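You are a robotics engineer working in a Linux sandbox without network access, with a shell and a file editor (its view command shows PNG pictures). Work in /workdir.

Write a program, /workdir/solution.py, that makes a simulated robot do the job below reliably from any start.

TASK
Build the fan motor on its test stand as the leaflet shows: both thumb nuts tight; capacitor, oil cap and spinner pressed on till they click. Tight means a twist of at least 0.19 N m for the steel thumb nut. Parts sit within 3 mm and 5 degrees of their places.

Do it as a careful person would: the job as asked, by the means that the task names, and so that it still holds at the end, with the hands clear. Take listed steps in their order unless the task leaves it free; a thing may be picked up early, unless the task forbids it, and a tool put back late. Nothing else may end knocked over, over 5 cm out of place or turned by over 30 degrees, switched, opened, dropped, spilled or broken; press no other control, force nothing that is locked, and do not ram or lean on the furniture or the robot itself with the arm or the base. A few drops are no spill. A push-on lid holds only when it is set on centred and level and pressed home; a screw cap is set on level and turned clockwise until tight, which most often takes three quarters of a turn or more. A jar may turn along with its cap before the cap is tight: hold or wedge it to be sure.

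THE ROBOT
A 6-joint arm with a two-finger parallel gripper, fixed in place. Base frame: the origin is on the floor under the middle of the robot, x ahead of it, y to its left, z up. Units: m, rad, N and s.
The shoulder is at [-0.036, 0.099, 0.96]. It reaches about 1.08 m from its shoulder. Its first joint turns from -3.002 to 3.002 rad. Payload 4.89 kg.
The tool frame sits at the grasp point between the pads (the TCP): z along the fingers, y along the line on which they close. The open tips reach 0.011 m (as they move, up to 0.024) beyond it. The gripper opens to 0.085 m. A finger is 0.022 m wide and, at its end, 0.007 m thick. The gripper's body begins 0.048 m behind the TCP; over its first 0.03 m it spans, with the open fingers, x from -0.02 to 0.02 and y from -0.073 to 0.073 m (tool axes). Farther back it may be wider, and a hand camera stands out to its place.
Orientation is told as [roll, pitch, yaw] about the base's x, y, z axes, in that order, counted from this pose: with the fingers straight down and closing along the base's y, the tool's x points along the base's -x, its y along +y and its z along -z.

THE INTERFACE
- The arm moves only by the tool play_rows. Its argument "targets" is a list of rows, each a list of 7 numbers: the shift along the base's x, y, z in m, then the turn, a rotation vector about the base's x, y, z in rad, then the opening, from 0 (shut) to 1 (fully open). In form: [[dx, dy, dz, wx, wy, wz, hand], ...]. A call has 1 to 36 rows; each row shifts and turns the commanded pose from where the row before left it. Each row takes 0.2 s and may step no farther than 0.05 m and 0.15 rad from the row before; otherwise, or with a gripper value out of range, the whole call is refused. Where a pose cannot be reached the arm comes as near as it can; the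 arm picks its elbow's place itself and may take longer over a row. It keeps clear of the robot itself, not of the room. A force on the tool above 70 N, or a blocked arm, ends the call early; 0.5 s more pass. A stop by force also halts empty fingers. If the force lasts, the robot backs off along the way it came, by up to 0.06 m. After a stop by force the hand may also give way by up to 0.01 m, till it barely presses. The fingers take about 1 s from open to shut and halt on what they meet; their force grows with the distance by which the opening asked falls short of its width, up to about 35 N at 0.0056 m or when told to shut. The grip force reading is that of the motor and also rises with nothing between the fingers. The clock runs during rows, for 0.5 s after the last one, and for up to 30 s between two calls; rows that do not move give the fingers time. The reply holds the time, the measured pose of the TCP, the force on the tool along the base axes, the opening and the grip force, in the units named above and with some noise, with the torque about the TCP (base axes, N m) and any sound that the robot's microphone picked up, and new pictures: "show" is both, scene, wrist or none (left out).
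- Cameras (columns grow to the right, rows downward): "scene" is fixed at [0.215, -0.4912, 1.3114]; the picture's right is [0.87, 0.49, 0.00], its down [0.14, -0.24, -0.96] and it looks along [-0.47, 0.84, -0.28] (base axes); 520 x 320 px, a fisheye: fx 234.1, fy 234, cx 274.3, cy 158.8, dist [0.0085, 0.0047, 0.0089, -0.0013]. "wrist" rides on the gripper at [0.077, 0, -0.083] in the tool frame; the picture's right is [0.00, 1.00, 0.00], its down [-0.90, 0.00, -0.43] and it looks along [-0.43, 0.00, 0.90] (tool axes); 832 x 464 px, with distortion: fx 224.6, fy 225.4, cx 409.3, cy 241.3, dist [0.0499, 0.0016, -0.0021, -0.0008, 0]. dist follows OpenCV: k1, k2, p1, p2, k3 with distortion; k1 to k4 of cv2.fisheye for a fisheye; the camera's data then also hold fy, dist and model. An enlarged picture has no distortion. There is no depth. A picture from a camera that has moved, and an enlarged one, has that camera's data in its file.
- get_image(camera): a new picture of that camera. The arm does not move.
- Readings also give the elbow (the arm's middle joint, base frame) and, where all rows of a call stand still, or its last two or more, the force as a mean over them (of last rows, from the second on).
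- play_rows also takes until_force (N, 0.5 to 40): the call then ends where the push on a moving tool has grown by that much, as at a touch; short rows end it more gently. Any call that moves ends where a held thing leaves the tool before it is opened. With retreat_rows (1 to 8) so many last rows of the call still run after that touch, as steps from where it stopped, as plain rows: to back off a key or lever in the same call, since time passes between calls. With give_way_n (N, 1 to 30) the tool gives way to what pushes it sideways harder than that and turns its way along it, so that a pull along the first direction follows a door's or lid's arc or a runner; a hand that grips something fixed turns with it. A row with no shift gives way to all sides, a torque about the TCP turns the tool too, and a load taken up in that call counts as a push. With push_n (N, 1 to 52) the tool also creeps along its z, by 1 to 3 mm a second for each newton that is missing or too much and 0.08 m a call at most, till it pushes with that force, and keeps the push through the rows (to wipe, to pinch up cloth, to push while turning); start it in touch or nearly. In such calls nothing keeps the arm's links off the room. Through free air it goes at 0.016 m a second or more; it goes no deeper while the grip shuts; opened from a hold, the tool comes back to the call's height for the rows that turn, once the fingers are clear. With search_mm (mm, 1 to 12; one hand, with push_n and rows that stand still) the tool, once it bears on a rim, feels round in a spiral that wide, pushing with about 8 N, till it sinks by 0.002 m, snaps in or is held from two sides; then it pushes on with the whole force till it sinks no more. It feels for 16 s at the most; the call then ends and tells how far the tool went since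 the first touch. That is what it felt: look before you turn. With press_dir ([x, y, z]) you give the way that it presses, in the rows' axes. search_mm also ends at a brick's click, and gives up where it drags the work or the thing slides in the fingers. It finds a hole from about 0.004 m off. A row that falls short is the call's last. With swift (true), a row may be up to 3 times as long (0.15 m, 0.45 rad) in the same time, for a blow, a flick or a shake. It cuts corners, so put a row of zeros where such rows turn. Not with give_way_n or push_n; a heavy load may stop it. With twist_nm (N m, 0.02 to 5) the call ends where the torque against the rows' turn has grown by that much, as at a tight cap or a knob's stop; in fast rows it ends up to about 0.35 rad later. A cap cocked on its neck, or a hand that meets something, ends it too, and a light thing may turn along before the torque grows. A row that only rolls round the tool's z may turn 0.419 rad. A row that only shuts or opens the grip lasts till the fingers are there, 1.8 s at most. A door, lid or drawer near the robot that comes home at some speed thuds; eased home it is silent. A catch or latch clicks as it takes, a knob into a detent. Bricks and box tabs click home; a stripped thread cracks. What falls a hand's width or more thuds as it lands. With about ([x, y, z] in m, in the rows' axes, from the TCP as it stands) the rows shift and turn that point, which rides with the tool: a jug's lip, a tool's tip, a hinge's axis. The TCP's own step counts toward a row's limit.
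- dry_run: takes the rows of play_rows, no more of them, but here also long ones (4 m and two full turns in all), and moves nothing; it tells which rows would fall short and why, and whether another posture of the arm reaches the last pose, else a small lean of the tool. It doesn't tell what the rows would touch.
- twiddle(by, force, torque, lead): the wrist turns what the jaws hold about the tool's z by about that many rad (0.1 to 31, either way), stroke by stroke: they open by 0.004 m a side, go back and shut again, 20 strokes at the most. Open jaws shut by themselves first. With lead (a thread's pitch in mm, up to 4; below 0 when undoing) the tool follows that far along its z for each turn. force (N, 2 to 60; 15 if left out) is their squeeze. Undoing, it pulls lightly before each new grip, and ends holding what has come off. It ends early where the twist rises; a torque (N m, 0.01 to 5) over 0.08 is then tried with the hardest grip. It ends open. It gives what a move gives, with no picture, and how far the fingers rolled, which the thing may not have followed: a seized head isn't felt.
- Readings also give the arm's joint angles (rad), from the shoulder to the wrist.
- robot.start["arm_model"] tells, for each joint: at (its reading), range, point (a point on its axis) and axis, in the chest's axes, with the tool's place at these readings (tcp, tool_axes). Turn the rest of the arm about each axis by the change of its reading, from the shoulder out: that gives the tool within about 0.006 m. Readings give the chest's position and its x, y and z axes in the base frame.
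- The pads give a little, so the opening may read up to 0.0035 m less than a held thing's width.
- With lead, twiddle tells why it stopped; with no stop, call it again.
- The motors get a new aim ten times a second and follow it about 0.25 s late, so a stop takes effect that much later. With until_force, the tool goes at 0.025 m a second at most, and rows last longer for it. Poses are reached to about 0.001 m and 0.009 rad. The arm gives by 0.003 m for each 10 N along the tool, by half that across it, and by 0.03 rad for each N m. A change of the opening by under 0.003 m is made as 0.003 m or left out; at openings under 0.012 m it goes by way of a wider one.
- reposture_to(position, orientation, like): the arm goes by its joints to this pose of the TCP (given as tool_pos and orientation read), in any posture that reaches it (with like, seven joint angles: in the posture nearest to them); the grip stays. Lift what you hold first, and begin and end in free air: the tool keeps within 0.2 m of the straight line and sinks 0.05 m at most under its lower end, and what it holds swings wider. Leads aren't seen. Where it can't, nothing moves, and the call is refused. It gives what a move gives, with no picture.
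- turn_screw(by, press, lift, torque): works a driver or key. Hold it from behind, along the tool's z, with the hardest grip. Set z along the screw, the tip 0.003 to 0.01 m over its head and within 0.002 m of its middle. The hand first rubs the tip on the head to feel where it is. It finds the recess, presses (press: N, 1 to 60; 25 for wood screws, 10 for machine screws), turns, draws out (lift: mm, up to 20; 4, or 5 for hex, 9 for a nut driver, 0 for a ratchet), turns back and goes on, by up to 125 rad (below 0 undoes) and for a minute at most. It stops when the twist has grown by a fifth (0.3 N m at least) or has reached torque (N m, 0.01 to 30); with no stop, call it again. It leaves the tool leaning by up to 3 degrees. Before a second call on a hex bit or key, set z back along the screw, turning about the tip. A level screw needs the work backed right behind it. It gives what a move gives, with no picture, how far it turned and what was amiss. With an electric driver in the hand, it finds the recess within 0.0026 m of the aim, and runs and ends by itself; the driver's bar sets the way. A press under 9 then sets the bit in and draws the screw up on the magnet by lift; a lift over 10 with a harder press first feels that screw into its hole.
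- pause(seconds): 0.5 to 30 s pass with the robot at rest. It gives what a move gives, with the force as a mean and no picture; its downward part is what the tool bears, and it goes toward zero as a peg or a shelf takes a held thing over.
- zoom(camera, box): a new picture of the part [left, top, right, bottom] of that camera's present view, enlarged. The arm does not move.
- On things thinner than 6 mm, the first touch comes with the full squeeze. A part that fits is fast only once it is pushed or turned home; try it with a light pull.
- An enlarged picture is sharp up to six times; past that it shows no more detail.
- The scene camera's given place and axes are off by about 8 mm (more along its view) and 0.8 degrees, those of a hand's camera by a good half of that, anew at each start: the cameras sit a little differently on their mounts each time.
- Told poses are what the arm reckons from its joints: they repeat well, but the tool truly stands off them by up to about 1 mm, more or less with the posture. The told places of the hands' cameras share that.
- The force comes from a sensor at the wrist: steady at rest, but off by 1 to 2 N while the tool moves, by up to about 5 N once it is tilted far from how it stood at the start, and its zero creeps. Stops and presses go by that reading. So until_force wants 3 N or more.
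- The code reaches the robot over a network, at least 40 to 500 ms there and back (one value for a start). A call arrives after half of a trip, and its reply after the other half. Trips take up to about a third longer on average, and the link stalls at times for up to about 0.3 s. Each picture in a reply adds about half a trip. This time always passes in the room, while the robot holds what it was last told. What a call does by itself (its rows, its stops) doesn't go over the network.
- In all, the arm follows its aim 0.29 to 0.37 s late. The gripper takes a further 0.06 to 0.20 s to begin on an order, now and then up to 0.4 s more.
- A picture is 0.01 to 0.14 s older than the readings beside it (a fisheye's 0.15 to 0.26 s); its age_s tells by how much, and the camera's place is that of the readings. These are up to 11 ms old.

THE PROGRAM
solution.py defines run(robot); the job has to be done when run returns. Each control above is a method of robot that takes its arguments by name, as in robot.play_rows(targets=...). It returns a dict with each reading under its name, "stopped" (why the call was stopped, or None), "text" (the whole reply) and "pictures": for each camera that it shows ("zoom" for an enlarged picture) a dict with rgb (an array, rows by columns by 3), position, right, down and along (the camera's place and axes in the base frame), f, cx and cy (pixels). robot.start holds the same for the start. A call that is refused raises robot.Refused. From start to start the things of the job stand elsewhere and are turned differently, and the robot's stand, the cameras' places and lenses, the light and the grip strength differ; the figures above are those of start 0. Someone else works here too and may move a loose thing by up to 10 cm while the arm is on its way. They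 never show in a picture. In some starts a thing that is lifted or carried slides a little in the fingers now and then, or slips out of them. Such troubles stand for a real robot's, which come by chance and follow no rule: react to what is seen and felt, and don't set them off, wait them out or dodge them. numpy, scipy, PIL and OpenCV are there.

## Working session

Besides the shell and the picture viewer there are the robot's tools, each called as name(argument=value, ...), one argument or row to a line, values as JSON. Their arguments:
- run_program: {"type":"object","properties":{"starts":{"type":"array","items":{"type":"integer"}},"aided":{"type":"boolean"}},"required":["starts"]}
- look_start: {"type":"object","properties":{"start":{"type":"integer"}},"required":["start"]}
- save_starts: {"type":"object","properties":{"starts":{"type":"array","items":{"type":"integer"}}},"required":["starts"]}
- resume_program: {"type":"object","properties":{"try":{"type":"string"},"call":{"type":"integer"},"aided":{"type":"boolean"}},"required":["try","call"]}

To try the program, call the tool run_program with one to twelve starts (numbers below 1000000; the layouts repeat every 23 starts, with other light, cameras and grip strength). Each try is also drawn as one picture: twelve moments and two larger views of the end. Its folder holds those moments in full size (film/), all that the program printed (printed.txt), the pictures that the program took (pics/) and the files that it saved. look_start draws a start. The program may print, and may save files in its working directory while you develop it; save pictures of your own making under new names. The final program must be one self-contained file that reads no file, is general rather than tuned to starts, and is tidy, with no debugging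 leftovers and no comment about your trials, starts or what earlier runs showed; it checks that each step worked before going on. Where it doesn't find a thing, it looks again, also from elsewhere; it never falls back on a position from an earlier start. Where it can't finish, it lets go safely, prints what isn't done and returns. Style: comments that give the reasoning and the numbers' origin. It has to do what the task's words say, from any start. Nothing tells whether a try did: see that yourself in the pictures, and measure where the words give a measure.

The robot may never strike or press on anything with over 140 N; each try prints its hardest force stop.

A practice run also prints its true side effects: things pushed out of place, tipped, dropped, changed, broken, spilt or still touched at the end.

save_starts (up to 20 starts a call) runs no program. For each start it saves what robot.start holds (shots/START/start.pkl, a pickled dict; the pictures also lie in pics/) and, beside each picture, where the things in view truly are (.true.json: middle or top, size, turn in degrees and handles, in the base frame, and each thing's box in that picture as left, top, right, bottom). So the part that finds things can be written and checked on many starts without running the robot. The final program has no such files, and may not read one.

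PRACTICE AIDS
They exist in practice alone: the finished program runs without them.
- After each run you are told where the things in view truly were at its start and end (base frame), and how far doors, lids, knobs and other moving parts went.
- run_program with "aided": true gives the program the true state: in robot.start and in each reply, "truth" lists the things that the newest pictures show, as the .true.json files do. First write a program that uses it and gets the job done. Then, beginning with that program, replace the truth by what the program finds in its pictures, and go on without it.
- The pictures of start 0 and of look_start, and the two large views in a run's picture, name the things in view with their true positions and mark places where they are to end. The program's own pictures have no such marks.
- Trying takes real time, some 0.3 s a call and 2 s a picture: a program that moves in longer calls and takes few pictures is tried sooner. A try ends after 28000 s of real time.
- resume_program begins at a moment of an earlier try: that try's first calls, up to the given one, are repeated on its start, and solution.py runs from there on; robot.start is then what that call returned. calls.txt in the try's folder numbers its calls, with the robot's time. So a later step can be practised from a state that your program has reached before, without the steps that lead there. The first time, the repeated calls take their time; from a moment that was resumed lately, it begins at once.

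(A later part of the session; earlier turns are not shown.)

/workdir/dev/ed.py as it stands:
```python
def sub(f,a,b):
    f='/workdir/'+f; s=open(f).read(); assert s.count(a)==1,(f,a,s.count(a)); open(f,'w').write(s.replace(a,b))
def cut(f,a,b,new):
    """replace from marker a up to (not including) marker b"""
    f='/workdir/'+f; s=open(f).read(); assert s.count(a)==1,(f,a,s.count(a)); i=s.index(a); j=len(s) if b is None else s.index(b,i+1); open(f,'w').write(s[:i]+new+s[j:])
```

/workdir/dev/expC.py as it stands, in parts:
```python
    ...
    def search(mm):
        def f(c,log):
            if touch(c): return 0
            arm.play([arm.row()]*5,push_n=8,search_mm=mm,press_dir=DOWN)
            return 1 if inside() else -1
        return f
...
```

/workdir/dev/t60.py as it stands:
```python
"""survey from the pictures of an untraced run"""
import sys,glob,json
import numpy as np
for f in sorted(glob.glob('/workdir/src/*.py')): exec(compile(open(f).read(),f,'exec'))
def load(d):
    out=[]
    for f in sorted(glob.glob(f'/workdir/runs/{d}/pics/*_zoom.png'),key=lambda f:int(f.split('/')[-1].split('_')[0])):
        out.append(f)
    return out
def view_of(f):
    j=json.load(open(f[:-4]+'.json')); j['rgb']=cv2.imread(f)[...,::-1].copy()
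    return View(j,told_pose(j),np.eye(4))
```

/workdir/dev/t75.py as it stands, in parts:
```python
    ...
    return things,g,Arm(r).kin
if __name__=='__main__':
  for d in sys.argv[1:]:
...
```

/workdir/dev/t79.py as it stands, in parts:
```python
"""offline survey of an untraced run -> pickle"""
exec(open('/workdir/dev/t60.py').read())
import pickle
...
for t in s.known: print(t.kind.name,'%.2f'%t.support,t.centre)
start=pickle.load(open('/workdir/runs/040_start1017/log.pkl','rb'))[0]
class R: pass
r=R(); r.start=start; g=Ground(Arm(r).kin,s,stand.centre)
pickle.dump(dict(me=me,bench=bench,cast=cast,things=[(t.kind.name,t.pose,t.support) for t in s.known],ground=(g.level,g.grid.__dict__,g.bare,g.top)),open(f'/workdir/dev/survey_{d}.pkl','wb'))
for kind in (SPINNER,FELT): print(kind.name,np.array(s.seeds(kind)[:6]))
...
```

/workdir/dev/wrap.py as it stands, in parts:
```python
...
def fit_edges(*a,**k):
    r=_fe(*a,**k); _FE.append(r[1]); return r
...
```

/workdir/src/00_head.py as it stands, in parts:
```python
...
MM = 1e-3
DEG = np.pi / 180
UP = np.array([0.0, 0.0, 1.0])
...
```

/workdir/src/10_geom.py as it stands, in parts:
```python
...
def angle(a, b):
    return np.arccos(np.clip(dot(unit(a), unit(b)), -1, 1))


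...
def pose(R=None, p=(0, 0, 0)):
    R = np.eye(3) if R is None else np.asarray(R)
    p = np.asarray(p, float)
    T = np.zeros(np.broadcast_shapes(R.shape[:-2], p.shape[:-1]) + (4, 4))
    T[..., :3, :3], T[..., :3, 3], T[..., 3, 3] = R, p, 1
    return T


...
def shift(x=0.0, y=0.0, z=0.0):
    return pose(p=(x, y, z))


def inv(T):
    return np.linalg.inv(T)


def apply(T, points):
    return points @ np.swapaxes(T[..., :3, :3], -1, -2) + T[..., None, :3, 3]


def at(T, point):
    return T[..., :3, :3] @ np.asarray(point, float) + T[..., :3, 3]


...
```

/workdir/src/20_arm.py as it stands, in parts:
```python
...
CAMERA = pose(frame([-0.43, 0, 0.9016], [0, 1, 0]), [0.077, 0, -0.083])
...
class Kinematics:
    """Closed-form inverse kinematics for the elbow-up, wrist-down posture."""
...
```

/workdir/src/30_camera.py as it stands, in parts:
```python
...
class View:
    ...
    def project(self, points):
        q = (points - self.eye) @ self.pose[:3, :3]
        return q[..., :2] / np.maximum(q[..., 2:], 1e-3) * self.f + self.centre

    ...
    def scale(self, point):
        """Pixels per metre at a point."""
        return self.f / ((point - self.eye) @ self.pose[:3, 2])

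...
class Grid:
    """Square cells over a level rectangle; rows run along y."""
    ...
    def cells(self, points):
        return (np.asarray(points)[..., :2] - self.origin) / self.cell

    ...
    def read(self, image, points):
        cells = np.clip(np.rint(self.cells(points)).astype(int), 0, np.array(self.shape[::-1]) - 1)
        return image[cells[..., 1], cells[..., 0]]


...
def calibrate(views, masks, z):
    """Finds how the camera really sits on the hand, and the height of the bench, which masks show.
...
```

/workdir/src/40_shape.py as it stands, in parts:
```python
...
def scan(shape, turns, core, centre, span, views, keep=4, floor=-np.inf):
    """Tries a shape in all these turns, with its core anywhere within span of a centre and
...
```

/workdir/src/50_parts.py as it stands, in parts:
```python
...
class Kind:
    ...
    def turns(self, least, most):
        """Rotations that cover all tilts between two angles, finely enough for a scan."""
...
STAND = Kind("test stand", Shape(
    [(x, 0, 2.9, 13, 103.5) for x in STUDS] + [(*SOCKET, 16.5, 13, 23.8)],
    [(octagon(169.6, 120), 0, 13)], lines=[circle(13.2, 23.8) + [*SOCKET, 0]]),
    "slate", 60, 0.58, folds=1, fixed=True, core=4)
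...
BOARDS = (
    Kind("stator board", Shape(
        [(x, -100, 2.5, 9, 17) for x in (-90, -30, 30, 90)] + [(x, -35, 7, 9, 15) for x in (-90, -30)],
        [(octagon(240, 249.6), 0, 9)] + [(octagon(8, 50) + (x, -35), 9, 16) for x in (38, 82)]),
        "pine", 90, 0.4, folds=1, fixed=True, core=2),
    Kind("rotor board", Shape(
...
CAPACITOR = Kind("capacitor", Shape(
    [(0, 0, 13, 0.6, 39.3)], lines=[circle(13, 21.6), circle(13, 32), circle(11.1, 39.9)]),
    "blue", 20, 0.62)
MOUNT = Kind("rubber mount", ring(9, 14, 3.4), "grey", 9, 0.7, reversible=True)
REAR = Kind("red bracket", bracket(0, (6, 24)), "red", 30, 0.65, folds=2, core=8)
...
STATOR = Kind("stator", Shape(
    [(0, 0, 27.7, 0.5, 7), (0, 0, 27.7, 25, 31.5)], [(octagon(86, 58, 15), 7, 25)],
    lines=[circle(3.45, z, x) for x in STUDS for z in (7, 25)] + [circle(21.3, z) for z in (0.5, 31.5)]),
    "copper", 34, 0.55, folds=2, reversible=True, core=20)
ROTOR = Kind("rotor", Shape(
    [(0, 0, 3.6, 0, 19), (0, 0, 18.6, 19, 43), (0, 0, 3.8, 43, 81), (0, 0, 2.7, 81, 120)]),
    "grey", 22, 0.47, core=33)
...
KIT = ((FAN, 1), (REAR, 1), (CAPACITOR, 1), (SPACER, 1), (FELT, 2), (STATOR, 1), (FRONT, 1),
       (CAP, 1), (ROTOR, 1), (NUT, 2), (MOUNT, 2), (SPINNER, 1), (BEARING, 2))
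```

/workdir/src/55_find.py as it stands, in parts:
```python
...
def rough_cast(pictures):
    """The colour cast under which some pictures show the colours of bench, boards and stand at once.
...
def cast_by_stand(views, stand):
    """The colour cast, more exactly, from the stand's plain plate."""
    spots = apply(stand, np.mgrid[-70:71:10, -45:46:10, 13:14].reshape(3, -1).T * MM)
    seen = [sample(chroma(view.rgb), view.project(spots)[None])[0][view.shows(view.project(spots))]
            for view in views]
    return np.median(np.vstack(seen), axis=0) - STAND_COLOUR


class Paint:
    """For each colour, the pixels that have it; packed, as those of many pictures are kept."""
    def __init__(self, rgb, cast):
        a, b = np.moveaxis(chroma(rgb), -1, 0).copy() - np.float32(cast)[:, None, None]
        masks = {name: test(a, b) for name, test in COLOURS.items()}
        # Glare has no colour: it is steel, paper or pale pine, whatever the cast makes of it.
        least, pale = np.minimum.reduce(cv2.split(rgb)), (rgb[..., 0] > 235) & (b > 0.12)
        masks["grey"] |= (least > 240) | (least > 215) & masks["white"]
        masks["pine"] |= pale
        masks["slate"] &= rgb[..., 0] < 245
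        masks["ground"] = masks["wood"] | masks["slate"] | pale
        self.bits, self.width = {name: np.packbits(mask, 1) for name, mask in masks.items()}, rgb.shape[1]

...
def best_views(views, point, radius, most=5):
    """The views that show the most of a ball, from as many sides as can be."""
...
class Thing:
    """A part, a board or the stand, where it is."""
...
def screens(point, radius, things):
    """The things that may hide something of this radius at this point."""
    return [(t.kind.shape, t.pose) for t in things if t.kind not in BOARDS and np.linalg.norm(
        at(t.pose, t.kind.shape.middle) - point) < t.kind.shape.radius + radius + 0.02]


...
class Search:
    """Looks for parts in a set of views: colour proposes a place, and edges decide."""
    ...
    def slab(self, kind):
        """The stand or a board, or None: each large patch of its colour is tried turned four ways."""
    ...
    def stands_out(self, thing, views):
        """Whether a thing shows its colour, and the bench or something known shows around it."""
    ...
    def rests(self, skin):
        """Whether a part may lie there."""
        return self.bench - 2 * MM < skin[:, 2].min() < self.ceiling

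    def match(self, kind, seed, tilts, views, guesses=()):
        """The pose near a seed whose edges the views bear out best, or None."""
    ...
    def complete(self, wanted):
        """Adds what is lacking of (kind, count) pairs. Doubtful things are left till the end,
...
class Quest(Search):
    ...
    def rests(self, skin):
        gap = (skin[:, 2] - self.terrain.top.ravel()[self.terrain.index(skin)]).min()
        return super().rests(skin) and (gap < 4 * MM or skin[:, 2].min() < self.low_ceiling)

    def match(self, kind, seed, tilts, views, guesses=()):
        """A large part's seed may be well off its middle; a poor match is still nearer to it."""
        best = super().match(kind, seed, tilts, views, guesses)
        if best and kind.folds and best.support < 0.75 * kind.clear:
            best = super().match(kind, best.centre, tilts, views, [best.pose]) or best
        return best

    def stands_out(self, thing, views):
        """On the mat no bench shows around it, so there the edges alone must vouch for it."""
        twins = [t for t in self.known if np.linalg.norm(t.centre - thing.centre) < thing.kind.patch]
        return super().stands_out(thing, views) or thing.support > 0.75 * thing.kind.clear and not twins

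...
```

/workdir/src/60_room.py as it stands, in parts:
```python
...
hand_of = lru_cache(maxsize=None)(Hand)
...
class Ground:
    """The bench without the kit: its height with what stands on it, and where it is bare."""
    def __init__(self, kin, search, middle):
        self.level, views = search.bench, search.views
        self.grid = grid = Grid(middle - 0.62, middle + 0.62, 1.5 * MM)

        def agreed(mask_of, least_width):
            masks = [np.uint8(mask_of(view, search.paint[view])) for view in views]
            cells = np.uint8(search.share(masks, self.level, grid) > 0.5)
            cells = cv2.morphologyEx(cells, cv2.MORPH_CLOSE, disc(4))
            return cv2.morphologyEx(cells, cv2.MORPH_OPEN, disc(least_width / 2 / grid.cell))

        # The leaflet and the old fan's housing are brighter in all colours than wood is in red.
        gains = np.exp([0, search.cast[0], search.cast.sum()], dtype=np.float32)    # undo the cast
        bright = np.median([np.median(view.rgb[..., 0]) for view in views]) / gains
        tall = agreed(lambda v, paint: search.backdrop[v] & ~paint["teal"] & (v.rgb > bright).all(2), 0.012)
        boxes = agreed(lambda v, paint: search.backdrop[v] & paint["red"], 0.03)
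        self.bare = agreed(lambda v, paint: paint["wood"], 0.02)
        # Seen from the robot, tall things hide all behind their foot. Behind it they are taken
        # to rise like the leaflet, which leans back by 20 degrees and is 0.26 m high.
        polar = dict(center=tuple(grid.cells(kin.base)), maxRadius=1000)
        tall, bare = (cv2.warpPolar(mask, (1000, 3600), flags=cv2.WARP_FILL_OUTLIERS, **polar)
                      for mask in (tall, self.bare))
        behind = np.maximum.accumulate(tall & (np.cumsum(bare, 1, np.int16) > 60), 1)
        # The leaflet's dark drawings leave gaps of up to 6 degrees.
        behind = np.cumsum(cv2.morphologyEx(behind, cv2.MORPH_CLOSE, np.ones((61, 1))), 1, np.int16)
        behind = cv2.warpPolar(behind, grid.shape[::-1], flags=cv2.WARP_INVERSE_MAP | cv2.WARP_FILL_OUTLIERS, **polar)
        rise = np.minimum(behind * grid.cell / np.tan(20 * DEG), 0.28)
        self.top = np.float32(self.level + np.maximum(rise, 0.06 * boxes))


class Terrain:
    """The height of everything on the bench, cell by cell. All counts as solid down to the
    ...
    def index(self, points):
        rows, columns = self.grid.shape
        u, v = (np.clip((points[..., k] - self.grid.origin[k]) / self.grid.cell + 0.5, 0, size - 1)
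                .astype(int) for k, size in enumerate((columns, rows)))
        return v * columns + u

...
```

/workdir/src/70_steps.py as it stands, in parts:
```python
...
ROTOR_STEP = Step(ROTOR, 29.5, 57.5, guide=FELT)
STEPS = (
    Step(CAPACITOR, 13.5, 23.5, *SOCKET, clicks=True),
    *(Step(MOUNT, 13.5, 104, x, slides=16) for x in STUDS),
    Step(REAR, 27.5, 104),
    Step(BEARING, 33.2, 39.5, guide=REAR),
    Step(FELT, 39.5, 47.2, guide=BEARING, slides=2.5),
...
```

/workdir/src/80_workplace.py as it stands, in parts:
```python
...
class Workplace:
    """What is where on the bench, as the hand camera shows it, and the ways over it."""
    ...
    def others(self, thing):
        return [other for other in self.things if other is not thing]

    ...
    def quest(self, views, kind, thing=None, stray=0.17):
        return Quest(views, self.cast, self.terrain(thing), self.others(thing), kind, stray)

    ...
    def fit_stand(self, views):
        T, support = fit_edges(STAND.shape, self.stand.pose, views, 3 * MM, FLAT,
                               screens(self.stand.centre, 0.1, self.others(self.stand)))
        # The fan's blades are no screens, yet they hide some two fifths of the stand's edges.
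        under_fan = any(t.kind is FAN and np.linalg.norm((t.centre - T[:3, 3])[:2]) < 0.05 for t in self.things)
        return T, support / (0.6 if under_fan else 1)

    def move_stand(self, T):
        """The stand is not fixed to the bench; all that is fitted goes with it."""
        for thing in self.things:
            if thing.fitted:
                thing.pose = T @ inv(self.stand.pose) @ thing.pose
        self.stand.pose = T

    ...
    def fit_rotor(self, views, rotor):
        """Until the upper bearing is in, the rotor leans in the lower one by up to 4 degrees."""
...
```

```bash
cd /workdir && export OMP_NUM_THREADS=1 OPENBLAS_NUM_THREADS=1 && cat > dev/t80.py <<'EOF'
"""1046: the rotor standing high in the stator"""
exec(open('/workdir/dev/t60.py').read())
import pickle,time
np.set_printoptions(precision=2,suppress=True,linewidth=160)
d='045_start1046'; S=pickle.load(open(f'/workdir/dev/survey_{d}.pkl','rb'))
K={k.name:k for k in (STAND,*BOARDS,*(k for k,_ in KIT))}
start=pickle.load(open('/workdir/runs/040_start1017/log.pkl','rb'))[0]
class R: pass
r=R(); r.start=start; w=Workplace(r); w.mount_error,w.bench,w.cast=S['me'],S['bench'],S['cast']
g=w.ground=Ground.__new__(Ground); g.grid=Grid.__new__(Grid); g.level,g.grid.__dict__,g.bare,g.top=S['ground']
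w.things=[Thing(K[n],T,s) for n,T,s in S['things'] if K[n] not in (CAPACITOR,MOUNT,REAR,STATOR,ROTOR)]; w.stand=w.things[0]
for st in STEPS[:7]:
    t=Thing(st.kind,w.stand.pose@st.place); t.fitted=True; w.things.append(t)
def V(*ns):
    out=[]
    for n in ns:
        v=view_of(f'/workdir/runs/{d}/pics/{n:03d}_zoom.png'); v.pose=v.told@w.mount_error; v.screens=[(hand_of(85,85).fingers,v.told@inv(CAMERA))]; out.append(v)
    return out
def pz(T): T=inv(w.stand.pose)@T; return '%s tilt %.1f'%(T[:3,3]/MM,angle(T[:3,2],UP)/DEG)
T,s=w.fit_stand(V(1079,1084)); print('stand',s,pz(T)); w.move_stand(T)
rot=Thing(ROTOR,w.stand.pose@ROTOR_STEP.place@shift(z=.017)); w.things.append(rot)
if __name__=='__main__':
  for ns in ((1079,1084),(1087,1091,1095),(1098,1101)):
    views=V(*ns); print(ns)
    f=w.fit_rotor(views,rot); print(' fit_rotor %.2f'%f.support,pz(f.pose))
    q=w.quest(views,ROTOR,rot); home=w.stand.pose@ROTOR_STEP.place
    for h in np.arange(0,ROTOR_STEP.rise+.01,.01):
        t0=time.time(); m=q.match(ROTOR,at(home,ROTOR.core+h*UP),[(0,45*DEG)],views)
        print(' match',h,m and ('%.2f'%m.support,pz(m.pose),q.stands_out(m,views),Search.stands_out(q,m,views)),'%.1fs'%(time.time()-t0))
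    hid=screens(rot.centre,.06,w.others(rot))
    for T in scan(ROTOR.shape,ROTOR.turns(0,45*DEG),ROTOR.core,at(home,ROTOR.core+.012*UP),.013,views,4,w.bench):
        T2,s=fit_edges(ROTOR.shape,T,views,4*MM,screens=hid); sk=apply(T2,ROTOR.shape.skin); ter=q.terrain
        print('  scan',pz(T),'->',pz(T2),'%.2f'%s,'rests',q.rests(sk),'gap %.1f'%((sk[:,2]-ter.top.ravel()[ter.index(sk)]).min()/MM))
EOF
python3 dev/t80.py
```

```text
stand 0.5692677893804883 [-0.22 -0.48  0.  ] tilt 0.0
(1079, 1084)
 fit_rotor 0.16 [-0.34 -0.36 29.55] tilt 2.8
 match 0.0 ('0.36', '[-2.3  -1.84 45.17] tilt 7.2', False, np.False_) 0.3s
 match 0.01 ('0.32', '[-6.5   4.18 49.08] tilt 13.7', np.False_, np.False_) 0.3s
 match 0.02 ('0.55', '[-3.19  0.99 46.94] tilt 8.3', False, np.False_) 0.3s
 match 0.03 ('0.52', '[-3.47  1.78 47.55] tilt 9.0', False, np.False_) 0.3s
  scan [ 0.98  1.26 47.66] tilt 5.6 -> [-3.23  0.93 46.89] tilt 8.4 0.54 rests True gap -30.1
  scan [-5.02  9.   42.13] tilt 11.2 -> [-2.83  3.75 45.39] tilt 8.6 0.35 rests True gap -31.6
  scan [-12.63  -8.8   47.01] tilt 22.5 -> [-11.21  -6.35  44.95] tilt 20.2 0.16 rests True gap -32.8
  scan [-21.69  24.57  54.17] tilt 45.0 -> [-19.97  23.76  48.59] tilt 42.7 0.15 rests True gap -30.3
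(1087, 1091, 1095)
 fit_rotor 0.22 [-0.61  1.02 29.39] tilt 3.4
 match 0.0 ('0.49', '[-3.54  0.56 46.78] tilt 8.7', False, np.False_) 0.4s
 match 0.01 ('0.28', '[-5.64  2.36 48.06] tilt 11.9', np.False_, np.False_) 0.4s
 match 0.02 ('0.52', '[-3.24  0.38 46.71] tilt 8.3', False, np.False_) 0.4s
 match 0.03 ('0.47', '[-3.23  0.47 46.74] tilt 8.4', False, np.False_) 0.4s
  scan [ 0.08 -3.89 47.66] tilt 5.6 -> [ 0.2  -2.47 46.61] tilt 5.3 0.31 rests True gap -30.2
  scan [-4.31  4.76 51.13] tilt 11.2 -> [-3.1   0.39 46.74] tilt 8.3 0.37 rests True gap -30.3
  scan [ 0.11  5.28 41.66] tilt 5.6 -> [ 0.89  1.39 45.72] tilt 3.3 0.21 rests True gap -31.0
  scan [-16.33  -4.18  47.01] tilt 22.5 -> [-11.21  -3.75  49.79] tilt 20.1 0.13 rests True gap -27.9
(1098, 1101)
 fit_rotor 0.16 [-0.47 -0.37 30.74] tilt 3.1
 match 0.0 ('0.40', '[-15.79   8.13  21.03] tilt 5.3', np.True_, np.True_) 0.3s
 match 0.01 ('0.46', '[-3.16 -0.66 47.41] tilt 8.6', False, np.False_) 0.3s
 match 0.02 ('0.45', '[-3.13  0.99 47.16] tilt 8.5', False, np.False_) 0.3s
 match 0.03 ('0.33', '[-0.15  1.79 46.14] tilt 5.2', np.False_, np.False_) 0.3s
  scan [ 0.98  1.26 47.66] tilt 5.6 -> [-3.23  0.78 46.83] tilt 8.5 0.45 rests True gap -30.2
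  scan [-16.16   2.    42.92] tilt 16.9 -> [-5.54  1.58 47.69] tilt 11.2 0.29 rests True gap -29.5
  scan [-7.49 10.71 36.13] tilt 11.2 -> [-6.92  7.43 40.34] tilt 10.3 0.24 rests True gap -36.8
  scan [-8.16 -5.02 51.92] tilt 16.9 -> [-6.26 -7.61 48.66] tilt 16.2 0.20 rests True gap -28.8
```

```bash
cd /workdir && export OMP_NUM_THREADS=1 OPENBLAS_NUM_THREADS=1 && cat > dev/t81.py <<'EOF'
exec(open('/workdir/dev/t60.py').read())
import os
out=[]
for d in sorted(glob.glob('/workdir/runs/0[34][0245]_start*')):
    d=os.path.basename(d); fs=load(d)
    if len(fs)<30: continue
    im=np.array([cv2.imread(f)[::4,::4,::-1] for f in fs[6:19]])
    out.append(((im[...,0]>250).mean(),(im[...,1]>250).mean(),(im.min(-1)>250).mean(),d,len(fs)))
for o in sorted(out,reverse=True): print('%.3f %.3f %.3f %s %d'%o)
EOF
python3 dev/t81.py
```

```text
0.130 0.050 0.003 045_start1046 333
0.082 0.019 0.005 045_start1037 188
0.068 0.016 0.004 032_start1012 199
0.068 0.016 0.004 040_start1012 173
0.061 0.011 0.001 040_start2028 168
0.056 0.010 0.001 042_start2028 39
0.045 0.006 0.002 044_start1027 176
0.038 0.011 0.002 040_start2075 203
0.036 0.005 0.002 045_start1045 173
0.029 0.006 0.000 045_start1036 184
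0.026 0.005 0.003 045_start1042 191
0.020 0.001 0.001 030_start1001 216
0.019 0.006 0.003 032_start1013 175
0.016 0.003 0.001 032_start1021 186
0.015 0.004 0.003 032_start1022 192
0.011 0.001 0.000 032_start1019 191
0.011 0.002 0.001 045_start1047 195
0.011 0.001 0.001 044_start1031 225
0.010 0.001 0.000 044_start1029 201
0.009 0.001 0.001 045_start1039 177
0.009 0.001 0.000 045_start1040 217
0.005 0.001 0.000 032_start1023 239
0.005 0.001 0.000 040_start1023 194
0.005 0.001 0.001 040_start2129 185
0.004 0.001 0.000 040_start2090 177
0.002 0.001 0.000 044_start1030 177
0.002 0.000 0.000 040_start1017 158
0.002 0.000 0.000 032_start1017 79
0.002 0.001 0.001 032_start1014 197
0.001 0.000 0.000 045_start1043 197
0.001 0.000 0.000 044_start1034 219
0.001 0.000 0.000 044_start1028 214
0.001 0.001 0.000 044_start1035 180
0.001 0.001 0.000 045_start1041 186
0.000 0.001 0.000 044_start1025 194
0.000 0.000 0.000 030_start1011 186
0.000 0.000 0.000 045_start1044 180
0.000 0.001 0.000 044_start1033 182
0.000 0.000 0.000 040_start2008 205
0.000 0.000 0.000 032_start1015 175
0.000 0.000 0.000 044_start1024 231
0.000 0.000 0.000 040_start1020 190
0.000 0.000 0.000 032_start1020 225
0.000 0.001 0.000 045_start1038 188
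0.000 0.000 0.000 044_start1026 192
0.000 0.001 0.000 040_start2063 198
0.000 0.000 0.000 032_start1018 188
0.000 0.000 0.000 044_start1032 239
0.000 0.000 0.000 040_start2106 227
0.000 0.000 0.000 032_start1016 168
0.000 0.000 0.000 030_start1009 177
```

```bash
cd /workdir && export OMP_NUM_THREADS=1 OPENBLAS_NUM_THREADS=1 && mkdir -p dev/sv && cat > dev/t82.py <<'EOF'
"""cache calibrated surveys"""
exec(open('/workdir/dev/t60.py').read())
import pickle
for d in sys.argv[1:]:
    fs=load(d)
    # the sweep begins after the wide views
    k=next(i for i,f in enumerate(fs) if json.load(open(f[:-4]+'.json'))['f']>400); fs=fs[k:k+24]
    views=[view_of(f) for f in fs]
    cast=rough_cast([v.rgb for v in views])
    me,bench=calibrate(views,[Paint(v.rgb,cast)['bench'] for v in views],.76)
    stand=Search(views,bench,cast).slab(STAND); cast=cast_by_stand(views,stand.pose)
    s=Search(views,bench,cast,[stand]); s.complete([(b,1) for b in BOARDS]); s.complete(KIT)
    print(d,k,np.round(cast,2),len(s.known),' '.join('%s%d'%(t.kind.name.split()[-1][:3],100*t.support) for t in s.known if t.support<t.kind.clear),
          'lack',[k.name for k,n in KIT if sum(t.kind is k for t in s.known)<n],flush=True)
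    pickle.dump(dict(files=fs,poses=[v.pose for v in views],bench=bench,cast=cast,things=[(t.kind.name,t.pose,t.support) for t in s.known]),open(f'/workdir/dev/sv/{d}.pkl','wb'))
EOF
(python3 dev/t82.py 045_start1046 045_start1037 032_start1012 044_start1027 045_start1045 044_start1024 045_start1044 > /tmp/a.txt 2>&1 &
python3 dev/t82.py 040_start2028 040_start2075 045_start1036 045_start1042 040_start1017 044_start1032 040_start2106 > /tmp/b.txt 2>&1; wait); cat /tmp/a.txt /tmp/b.txt
```

```text
Still running in the background as job /tmp/bash_jobs.1000/9edf2759dd23 (pid 27107).
```

```bash
cat /tmp/a.txt /tmp/b.txt
```

```text
045_start1046 1 [0.07 0.2 ] 17  lack ['felt ring', 'spinner']
045_start1037 1 [0.07 0.1 ] 20 rot39 lack []
032_start1012 1 [0.09 0.16] 20  lack []
044_start1027 1 [0.08 0.14] 20 spi61 lack []
045_start1045 1 [0.07 0.13] 20  lack []
044_start1024 1 [0.05 0.14] 20 spa63 rot46 lack []
045_start1044 1 [0.1  0.14] 20 rot40 nut49 spi60 lack []
040_start2028 1 [0.09 0.15] 20  lack []
040_start2075 1 [0.08 0.11] 19  lack ['silver bracket']
045_start1036 1 [0.06 0.18] 20 rot46 lack []
045_start1042 1 [-0.01  0.08] 20 nut60 lack []
040_start1017 1 [0.23 0.23] 20 bra38 lack []
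044_start1032 1 [0.06 0.15] 20 rot39 lack []
```

```bash
cd /workdir && export OMP_NUM_THREADS=1 OPENBLAS_NUM_THREADS=1 && cat > dev/sv.py <<'EOF'
exec(open('/workdir/dev/t60.py').read())
import pickle,time,os
np.set_printoptions(precision=3,suppress=True,linewidth=160)
K={k.name:k for k in (STAND,*BOARDS,*(k for k,_ in KIT))}
def cached(d,gain=1.0):
    S=pickle.load(open(f'/workdir/dev/sv/{d}.pkl','rb')); views=[view_of(f) for f in S['files']]
    for v,T in zip(views,S['poses']):
        v.pose=T
        if gain!=1: v.rgb=np.uint8(np.minimum(v.rgb*np.float32(gain),255))
    return views,S['bench'],S['cast'],[Thing(K[n],T,s) for n,T,s in S['things']]
ALL=sorted(os.path.basename(f)[:-4] for f in glob.glob('/workdir/dev/sv/*.pkl'))
EOF
cat > dev/t83.py <<'EOF'
exec(open('/workdir/dev/sv.py').read())
views,bench,cast,things=cached('045_start1046')
b=[t for t in things if t.kind.name=='stator board'][0]
pts=[np.array([.823,.217,.779]),at(b.pose,np.array([-90,-35,19])*MM),at(b.pose,np.array([-30,-35,19])*MM)]
rows=[]
for p in pts:
    t=[]
    for v in best_views(views,p,.02,6):
        u,w=np.rint(v.project(p)).astype(int); c=cv2.copyMakeBorder(v.rgb,60,60,60,60,0)[w:w+120,u:u+120]
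        P=Paint(c,cast); m=np.dstack([P['grey'],P['pine'],P['white']])*255
        t.append(np.hstack([c,m])); print(c[60,60],c[60,75],c[60,100],c[20,60])
    rows.append(np.hstack(t+[0*t[0]]*(6-len(t))))
cv2.imwrite('/tmp/m.png',cv2.resize(np.vstack(rows)[...,::-1],None,fx=1.3,fy=1.3))
EOF
python3 dev/t83.py
```

```text
[252 255 254] [199 163 107] [252 237 159] [191 121  72]
[255 255 255] [255 255 254] [255 216 144] [150  91  51]
[252 252 252] [249 235 188] [255 209 140] [163 101  61]
[255 255 254] [255 255 246] [255 251 174] [179 111  64]
[184 132  77] [255 255 240] [214 168  99] [246 196 122]
[164 114  62] [236 228 195] [100  60  26] [216 171 101]
[182 133  79] [255 255 232] [159 124  71] [237 191 119]
[172 122  67] [189 181 153] [78 45 15] [229 183 111]
[181 130  76] [255 255 240] [65 36 11] [244 194 119]
[179 129  75] [253 254 233] [218 173 103] [239 193 119]
[206 152  88] [255 252 243] [177 137  79] [241 194 119]
[197 142  78] [255 255 232] [180 131  73] [243 194 117]
[210 159  94] [255 255 244] [135 101  58] [238 189 116]
[206 151  85] [224 221 195] [198 153  88] [230 184 113]
[204 151  85] [255 255 247] [219 173 103] [251 203 126]
[210 159  90] [255 255 247] [193 151  90] [252 202 124]
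```

View /tmp/m.png

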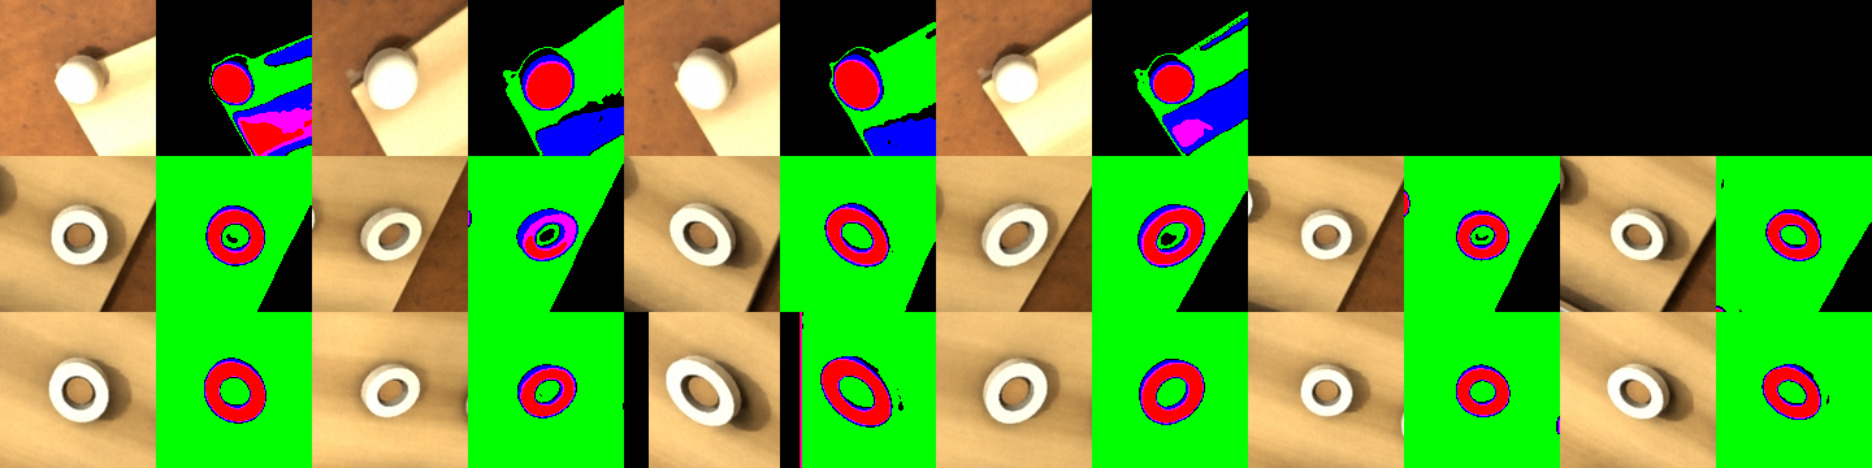

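```bash
cd /workdir && export OMP_NUM_THREADS=1 OPENBLAS_NUM_THREADS=1 && cat dev/ed.py && cp -r src dev/src_cand3 && python3 - <<'EOF'
exec(open('/workdir/dev/ed.py').read())
import os; os.chdir('/workdir')
f='/workdir/src/55_find.py'; s=open(f).read()
a='''        # Glare has no colour: it is steel, paper or pale pine, whatever the cast makes of it.
        least, pale = np.minimum.reduce(cv2.split(rgb)), (rgb[..., 0] > 235) & (b > 0.12)
        masks["grey"] |= (least > 240) | (least > 215) & masks["white"]
'''
b='''        # Glare has no colour: it is steel or white, whatever the cast makes of it. Pine in glare
        # seems white as well, but its blue stays far from the top of the scale.
        least, pale = np.minimum.reduce(cv2.split(rgb)), (rgb[..., 0] > 235) & (b > 0.12)
        masks["grey"] |= (least > 240) | (least > 215) & masks["white"]
        masks["white"] = np.where(rgb[..., 1] > 248, least > 215, masks["white"])
'''
assert a in s; s=s.replace(a,b)
a='''        """On the mat no bench shows around it, so there the edges alone must vouch for it."""
        twins = [t for t in self.known if np.linalg.norm(t.centre - thing.centre) < thing.kind.patch]
'''
b='''        """On the mat or in the motor no bench shows around it, so there the edges alone must vouch
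        for it. They do not if they may be those of a loose part, or of a fitted one of its kind."""
        twins = [t for t in self.known if np.linalg.norm(t.centre - thing.centre) < thing.kind.patch
                 and (t.kind is thing.kind or not t.fitted)]
'''
assert a in s; s=s.replace(a,b)
open(f,'w').write(s)
EOF
cat > dev/t84.py <<'EOF'
exec(open('/workdir/dev/sv.py').read())
for a in sys.argv[1:]:
    d,g=a.split(':'); views,bench,cast,things=cached(d,float(g)); t0=time.time()
    if float(g)!=1:
        rc=rough_cast([v.rgb for v in views]); st=Search(views,bench,rc).slab(STAND)
        if not st: print(a,'NO STAND',rc); continue
        cast=cast_by_stand(views,st.pose); things[0]=st
    s=Search(views,bench,cast,things[:1]); s.complete([(b,1) for b in BOARDS]); s.complete(KIT)
    same=lambda t,l:any(o.kind is t.kind and np.linalg.norm(o.centre-t.centre)<5*MM for o in l)
    print(a,np.round(cast,2),len(s.known),'lost',[t.kind.name for t in things if not same(t,s.known)],'new',[(t.kind.name,round(t.support,2),t.centre) for t in s.known if not same(t,things)],'%.0fs'%(time.time()-t0),flush=True)
EOF
(python3 dev/t84.py 045_start1046:1 045_start1037:1 032_start1012:1 040_start1017:1 045_start1046:1.15 045_start1037:1.2 > /tmp/a.txt 2>&1 &
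python3 dev/t84.py 040_start2028:1 040_start2075:1 044_start1027:1 045_start1042:1 032_start1012:1.25 044_start1027:1.25 > /tmp/b.txt 2>&1; wait); cat /tmp/a.txt /tmp/b.txt
```

```text
def sub(f,a,b):
    f='/workdir/'+f; s=open(f).read(); assert s.count(a)==1,(f,a,s.count(a)); open(f,'w').write(s.replace(a,b))
def cut(f,a,b,new):
    """replace from marker a up to (not including) marker b"""
    f='/workdir/'+f; s=open(f).read(); assert s.count(a)==1,(f,a,s.count(a)); i=s.index(a); j=len(s) if b is None else s.index(b,i+1); open(f,'w').write(s[:i]+new+s[j:])
045_start1046:1 [0.07 0.2 ] 20 lost [] new [('felt ring', np.float64(0.94), array([0.378, 0.79 , 0.779])), ('felt ring', np.float64(0.92), array([0.421, 0.747, 0.779])), ('spinner', np.float64(0.75), array([0.824, 0.218, 0.78 ]))] 39s
045_start1037:1 [0.07 0.1 ] 20 lost [] new [] 58s
032_start1012:1 [0.09 0.16] 20 lost [] new [] 34s
040_start1017:1 [0.23 0.23] 20 lost [] new [] 78s
045_start1046:1.15 [0.07 0.2 ] 17 lost ['rotor board', 'fan blade', 'oil cap', 'thumb nut'] new [('felt ring', np.float64(0.92), array([0.378, 0.79 , 0.779])), ('felt ring', np.float64(0.88), array([0.421, 0.747, 0.779])), ('thumb nut', np.float64(0.4), array([0.733, 0.759, 0.779])), ('spinner', np.float64(0.52), array([0.592, 0.625, 0.77 ]))] 58s
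045_start1037:1.2 [0.07 0.1 ] 17 lost ['rotor board', 'fan blade', 'oil cap', 'spinner'] new [('oil cap', np.float64(0.42), array([0.691, 0.767, 0.781]))] 87s
040_start2028:1 [0.09 0.15] 20 lost [] new [] 36s
040_start2075:1 [0.08 0.11] 19 lost [] new [] 72s
044_start1027:1 [0.08 0.14] 20 lost [] new [] 36s
045_start1042:1 [-0.01  0.08] 20 lost [] new [] 34s
032_start1012:1.25 [0.09 0.16] 17 lost ['rotor board', 'fan blade', 'oil cap', 'spinner'] new [('spinner', np.float64(0.51), array([0.435, 0.599, 0.77 ]))] 69s
044_start1027:1.25 [0.08 0.14] 20 lost [] new [] 39s
```

```bash
cd /workdir && export OMP_NUM_THREADS=1 OPENBLAS_NUM_THREADS=1 && python3 - <<'EOF'
exec(open('/workdir/dev/ed.py').read())
cut('src/55_find.py','        # Glare has no colour','        masks["slate"] &=','''        # Glare has no colour: it is steel or white, whatever the cast makes of it. Pine in glare
        # seems white as well, but its blue stays far from the top of the scale.
        least, pale = np.minimum.reduce(cv2.split(rgb)), (rgb[..., 0] > 235) & (b > 0.12)
        glare = rgb[..., 1] > 248
        masks["grey"] |= (least > 240) | (least > 215) & masks["white"]
        masks["white"] = np.where(glare, least > 215, masks["white"])
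        masks["pine"] |= pale | glare & (least < 245)
''')
EOF
cat > dev/t85.py <<'EOF'
exec(open('/workdir/dev/sv.py').read())
start=pickle.load(open('/workdir/runs/040_start1017/log.pkl','rb'))[0]; kin=Kinematics(start)
for a in sys.argv[1:]:
    d,g=a.split(':'); views,bench,cast,things=cached(d,float(g)); t0=time.time()
    if float(g)!=1:
        rc=rough_cast([v.rgb for v in views]); st=Search(views,bench,rc).slab(STAND)
        if not st: print(a,'NO STAND',rc); continue
        cast=cast_by_stand(views,st.pose); things[0]=st
    s=Search(views,bench,cast,things[:1]); s.complete([(b,1) for b in BOARDS]); s.complete(KIT)
    G=Ground(kin,s,things[0].centre); T=Terrain(kin,G,s.known)
    walled=[t.kind.name for t in s.known if G.grid.read(G.top,t.centre)>bench+.005]
    cv2.imwrite('/tmp/g_%s.png'%a.replace(':','_'),cv2.resize(np.dstack([G.bare*80,np.uint8(np.clip((T.top-bench)*6000,0,255)),np.uint8(np.clip((G.top-bench)*3000,0,255))]),None,fx=.6,fy=.6,interpolation=cv2.INTER_AREA))
    same=lambda t,l:any(o.kind is t.kind and np.linalg.norm(o.centre-t.centre)<5*MM for o in l)
    print(a,np.round(cast,2),len(s.known),'lost',[t.kind.name for t in things if not same(t,s.known)],'new',[(t.kind.name,round(t.support,2),t.centre) for t in s.known if not same(t,things)],'walled',walled,'%.0fs'%(time.time()-t0),flush=True)
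EOF
rm -f /tmp/g_*; (python3 dev/t85.py 045_start1046:1 045_start1046:1.15 045_start1037:1.2 > /tmp/a.txt 2>&1 &
python3 dev/t85.py 032_start1012:1.25 032_start1012:1 045_start1046:1.07 > /tmp/b.txt 2>&1; wait); cat /tmp/a.txt /tmp/b.txt; python3 -c "
import cv2,glob,numpy as np
f=sorted(glob.glob('/tmp/g_*.png')); print(f); t=[cv2.imread(x) for x in f]
cv2.imwrite('/tmp/m.png',np.vstack([np.hstack(t[:3]),np.hstack(t[3:6])]))"
```

```text
045_start1046:1 [0.07 0.2 ] 20 lost [] new [('felt ring', np.float64(0.94), array([0.378, 0.79 , 0.779])), ('felt ring', np.float64(0.92), array([0.421, 0.747, 0.779])), ('spinner', np.float64(0.75), array([0.824, 0.218, 0.78 ]))] walled [] 31s
045_start1046:1.15 [0.07 0.2 ] 20 lost ['thumb nut'] new [('felt ring', np.float64(0.92), array([0.378, 0.79 , 0.779])), ('felt ring', np.float64(0.88), array([0.421, 0.747, 0.779])), ('spinner', np.float64(0.77), array([0.824, 0.218, 0.781])), ('thumb nut', np.float64(0.4), array([0.733, 0.759, 0.779]))] walled [] 43s
045_start1037:1.2 [0.07 0.1 ] 20 lost [] new [] walled [] 57s
032_start1012:1.25 [0.09 0.16] 20 lost [] new [] walled [] 36s
032_start1012:1 [0.09 0.16] 20 lost [] new [] walled [] 29s
045_start1046:1.07 [0.07 0.2 ] 20 lost [] new [('felt ring', np.float64(0.93), array([0.378, 0.79 , 0.779])), ('felt ring', np.float64(0.91), array([0.421, 0.747, 0.779])), ('spinner', np.float64(0.76), array([0.824, 0.218, 0.781]))] walled [] 35s
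['/tmp/g_032_start1012_1.25.png', '/tmp/g_032_start1012_1.png', '/tmp/g_045_start1037_1.2.png', '/tmp/g_045_start1046_1.07.png', '/tmp/g_045_start1046_1.15.png', '/tmp/g_045_start1046_1.png']
```

View /tmp/m.png

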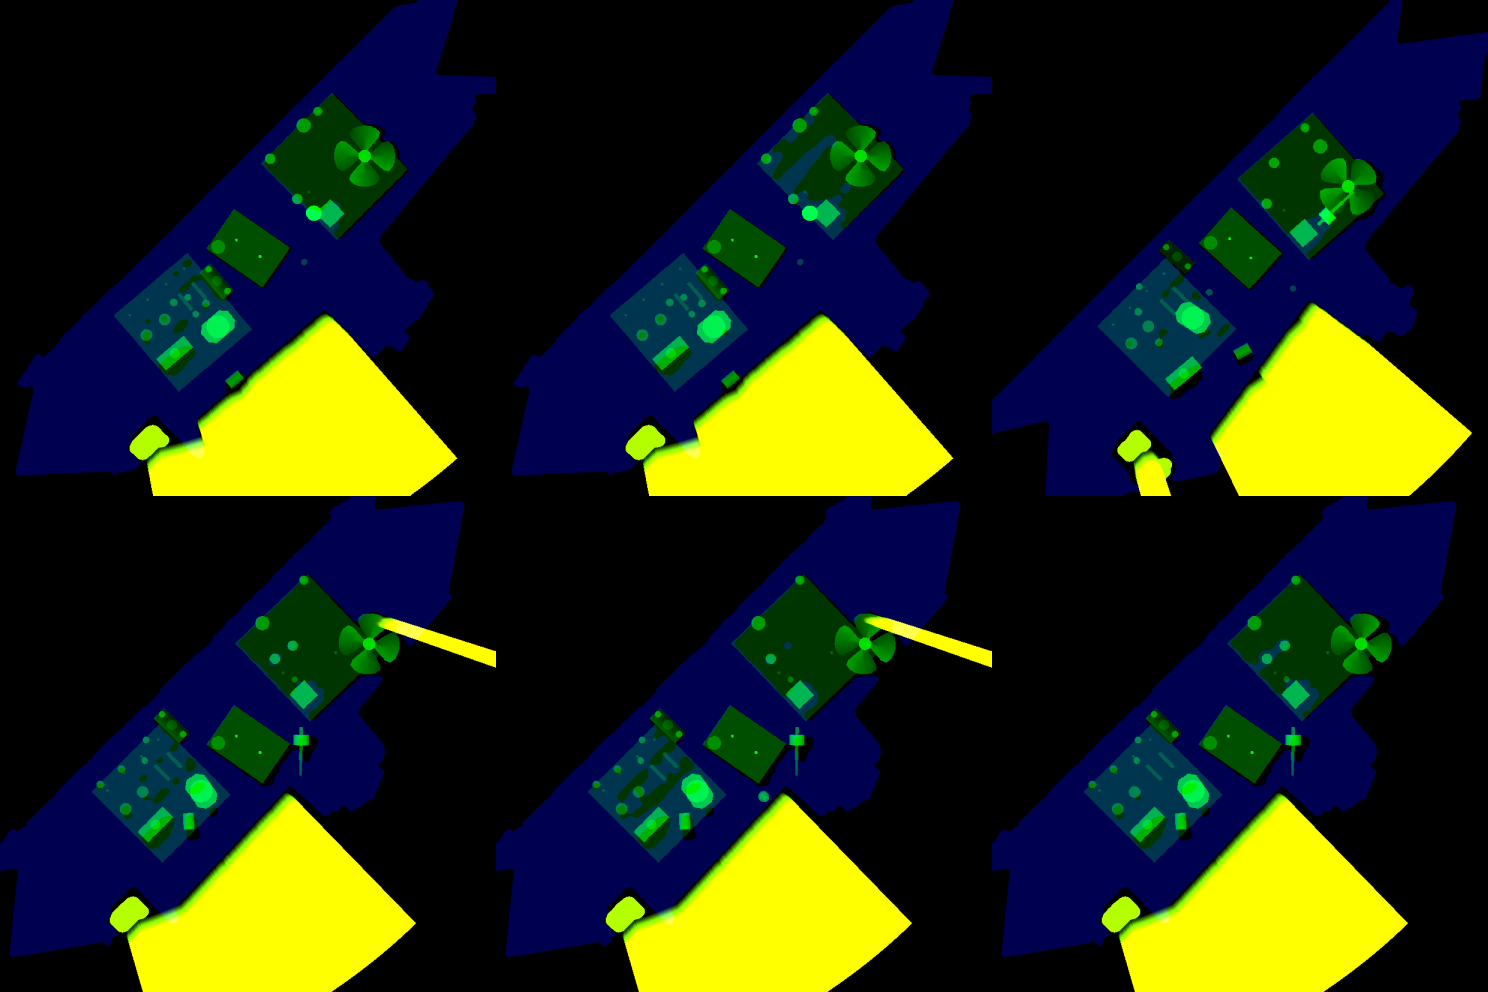

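```bash
cd /workdir && export OMP_NUM_THREADS=1 OPENBLAS_NUM_THREADS=1 && python3 - <<'EOF'
exec(open('/workdir/dev/ed.py').read())
sub('src/60_room.py','''        boxes = agreed(''','''        # So is glare on boards and parts, but their heights are known.
        for thing in search.known:
            cv2.fillConvexPoly(tall, cv2.convexHull(np.int32(grid.cells(thing.skin))), 0)
        boxes = agreed(''')
EOF
rm -f /tmp/g_*; (python3 dev/t85.py 045_start1046:1.15 045_start1037:1.3 044_start1032:1 > /tmp/a.txt 2>&1 &
python3 dev/t85.py 040_start2028:1.3 040_start2106:1 045_start1046:1.07 > /tmp/b.txt 2>&1; wait); cat /tmp/a.txt /tmp/b.txt; python3 -c "
import cv2,glob,numpy as np
f=sorted(glob.glob('/tmp/g_*.png')); print(f); t=[cv2.imread(x) for x in f]
cv2.imwrite('/tmp/m.png',np.vstack([np.hstack(t[:3]),np.hstack(t[3:6])]))"; python3 dev/t80.py | grep -v scan
```

```text
045_start1046:1.15 [0.07 0.2 ] 20 lost ['thumb nut'] new [('felt ring', np.float64(0.92), array([0.378, 0.79 , 0.779])), ('felt ring', np.float64(0.88), array([0.421, 0.747, 0.779])), ('spinner', np.float64(0.77), array([0.824, 0.218, 0.781])), ('thumb nut', np.float64(0.4), array([0.733, 0.759, 0.779]))] walled [] 43s
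045_start1037:1.3 [0.07 0.1 ] 19 lost ['spinner'] new [] walled [] 70s
044_start1032:1 [0.06 0.15] 20 lost [] new [] walled [] 46s
040_start2028:1.3 [0.09 0.16] 20 lost [] new [] walled [] 38s
040_start2106:1 [0.04 0.08] 18 lost [] new [] walled [] 97s
045_start1046:1.07 [0.07 0.2 ] 20 lost [] new [('felt ring', np.float64(0.93), array([0.378, 0.79 , 0.779])), ('felt ring', np.float64(0.91), array([0.421, 0.747, 0.779])), ('spinner', np.float64(0.76), array([0.824, 0.218, 0.781]))] walled [] 33s
['/tmp/g_040_start2028_1.3.png', '/tmp/g_040_start2106_1.png', '/tmp/g_044_start1032_1.png', '/tmp/g_045_start1037_1.3.png', '/tmp/g_045_start1046_1.07.png', '/tmp/g_045_start1046_1.15.png']
stand 0.5692677893804883 [-0.22 -0.48  0.  ] tilt 0.0
(1079, 1084)
 fit_rotor 0.16 [-0.34 -0.36 29.55] tilt 2.8
 match 0.0 ('0.36', '[-2.3  -1.84 45.17] tilt 7.2', True, np.False_) 0.2s
 match 0.01 ('0.32', '[-6.5   4.18 49.08] tilt 13.7', np.False_, np.False_) 0.3s
 match 0.02 ('0.55', '[-3.19  0.99 46.94] tilt 8.3', True, np.False_) 0.3s
 match 0.03 ('0.52', '[-3.47  1.78 47.55] tilt 9.0', True, np.False_) 0.3s
(1087, 1091, 1095)
 fit_rotor 0.22 [-0.61  1.02 29.39] tilt 3.4
 match 0.0 ('0.49', '[-3.54  0.56 46.78] tilt 8.7', True, np.False_) 0.4s
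 match 0.01 ('0.28', '[-5.64  2.36 48.06] tilt 11.9', np.False_, np.False_) 0.4s
 match 0.02 ('0.52', '[-3.24  0.38 46.71] tilt 8.3', True, np.False_) 0.4s
 match 0.03 ('0.47', '[-3.23  0.47 46.74] tilt 8.4', True, np.False_) 0.4s
(1098, 1101)
 fit_rotor 0.16 [-0.47 -0.37 30.74] tilt 3.1
 match 0.0 ('0.40', '[-15.79   8.13  21.03] tilt 5.3', np.True_, np.True_) 0.2s
 match 0.01 ('0.46', '[-3.16 -0.66 47.41] tilt 8.6', True, np.False_) 0.2s
 match 0.02 ('0.45', '[-3.13  0.99 47.16] tilt 8.5', True, np.False_) 0.2s
 match 0.03 ('0.33', '[-0.15  1.79 46.14] tilt 5.2', np.False_, np.False_) 0.2s
```

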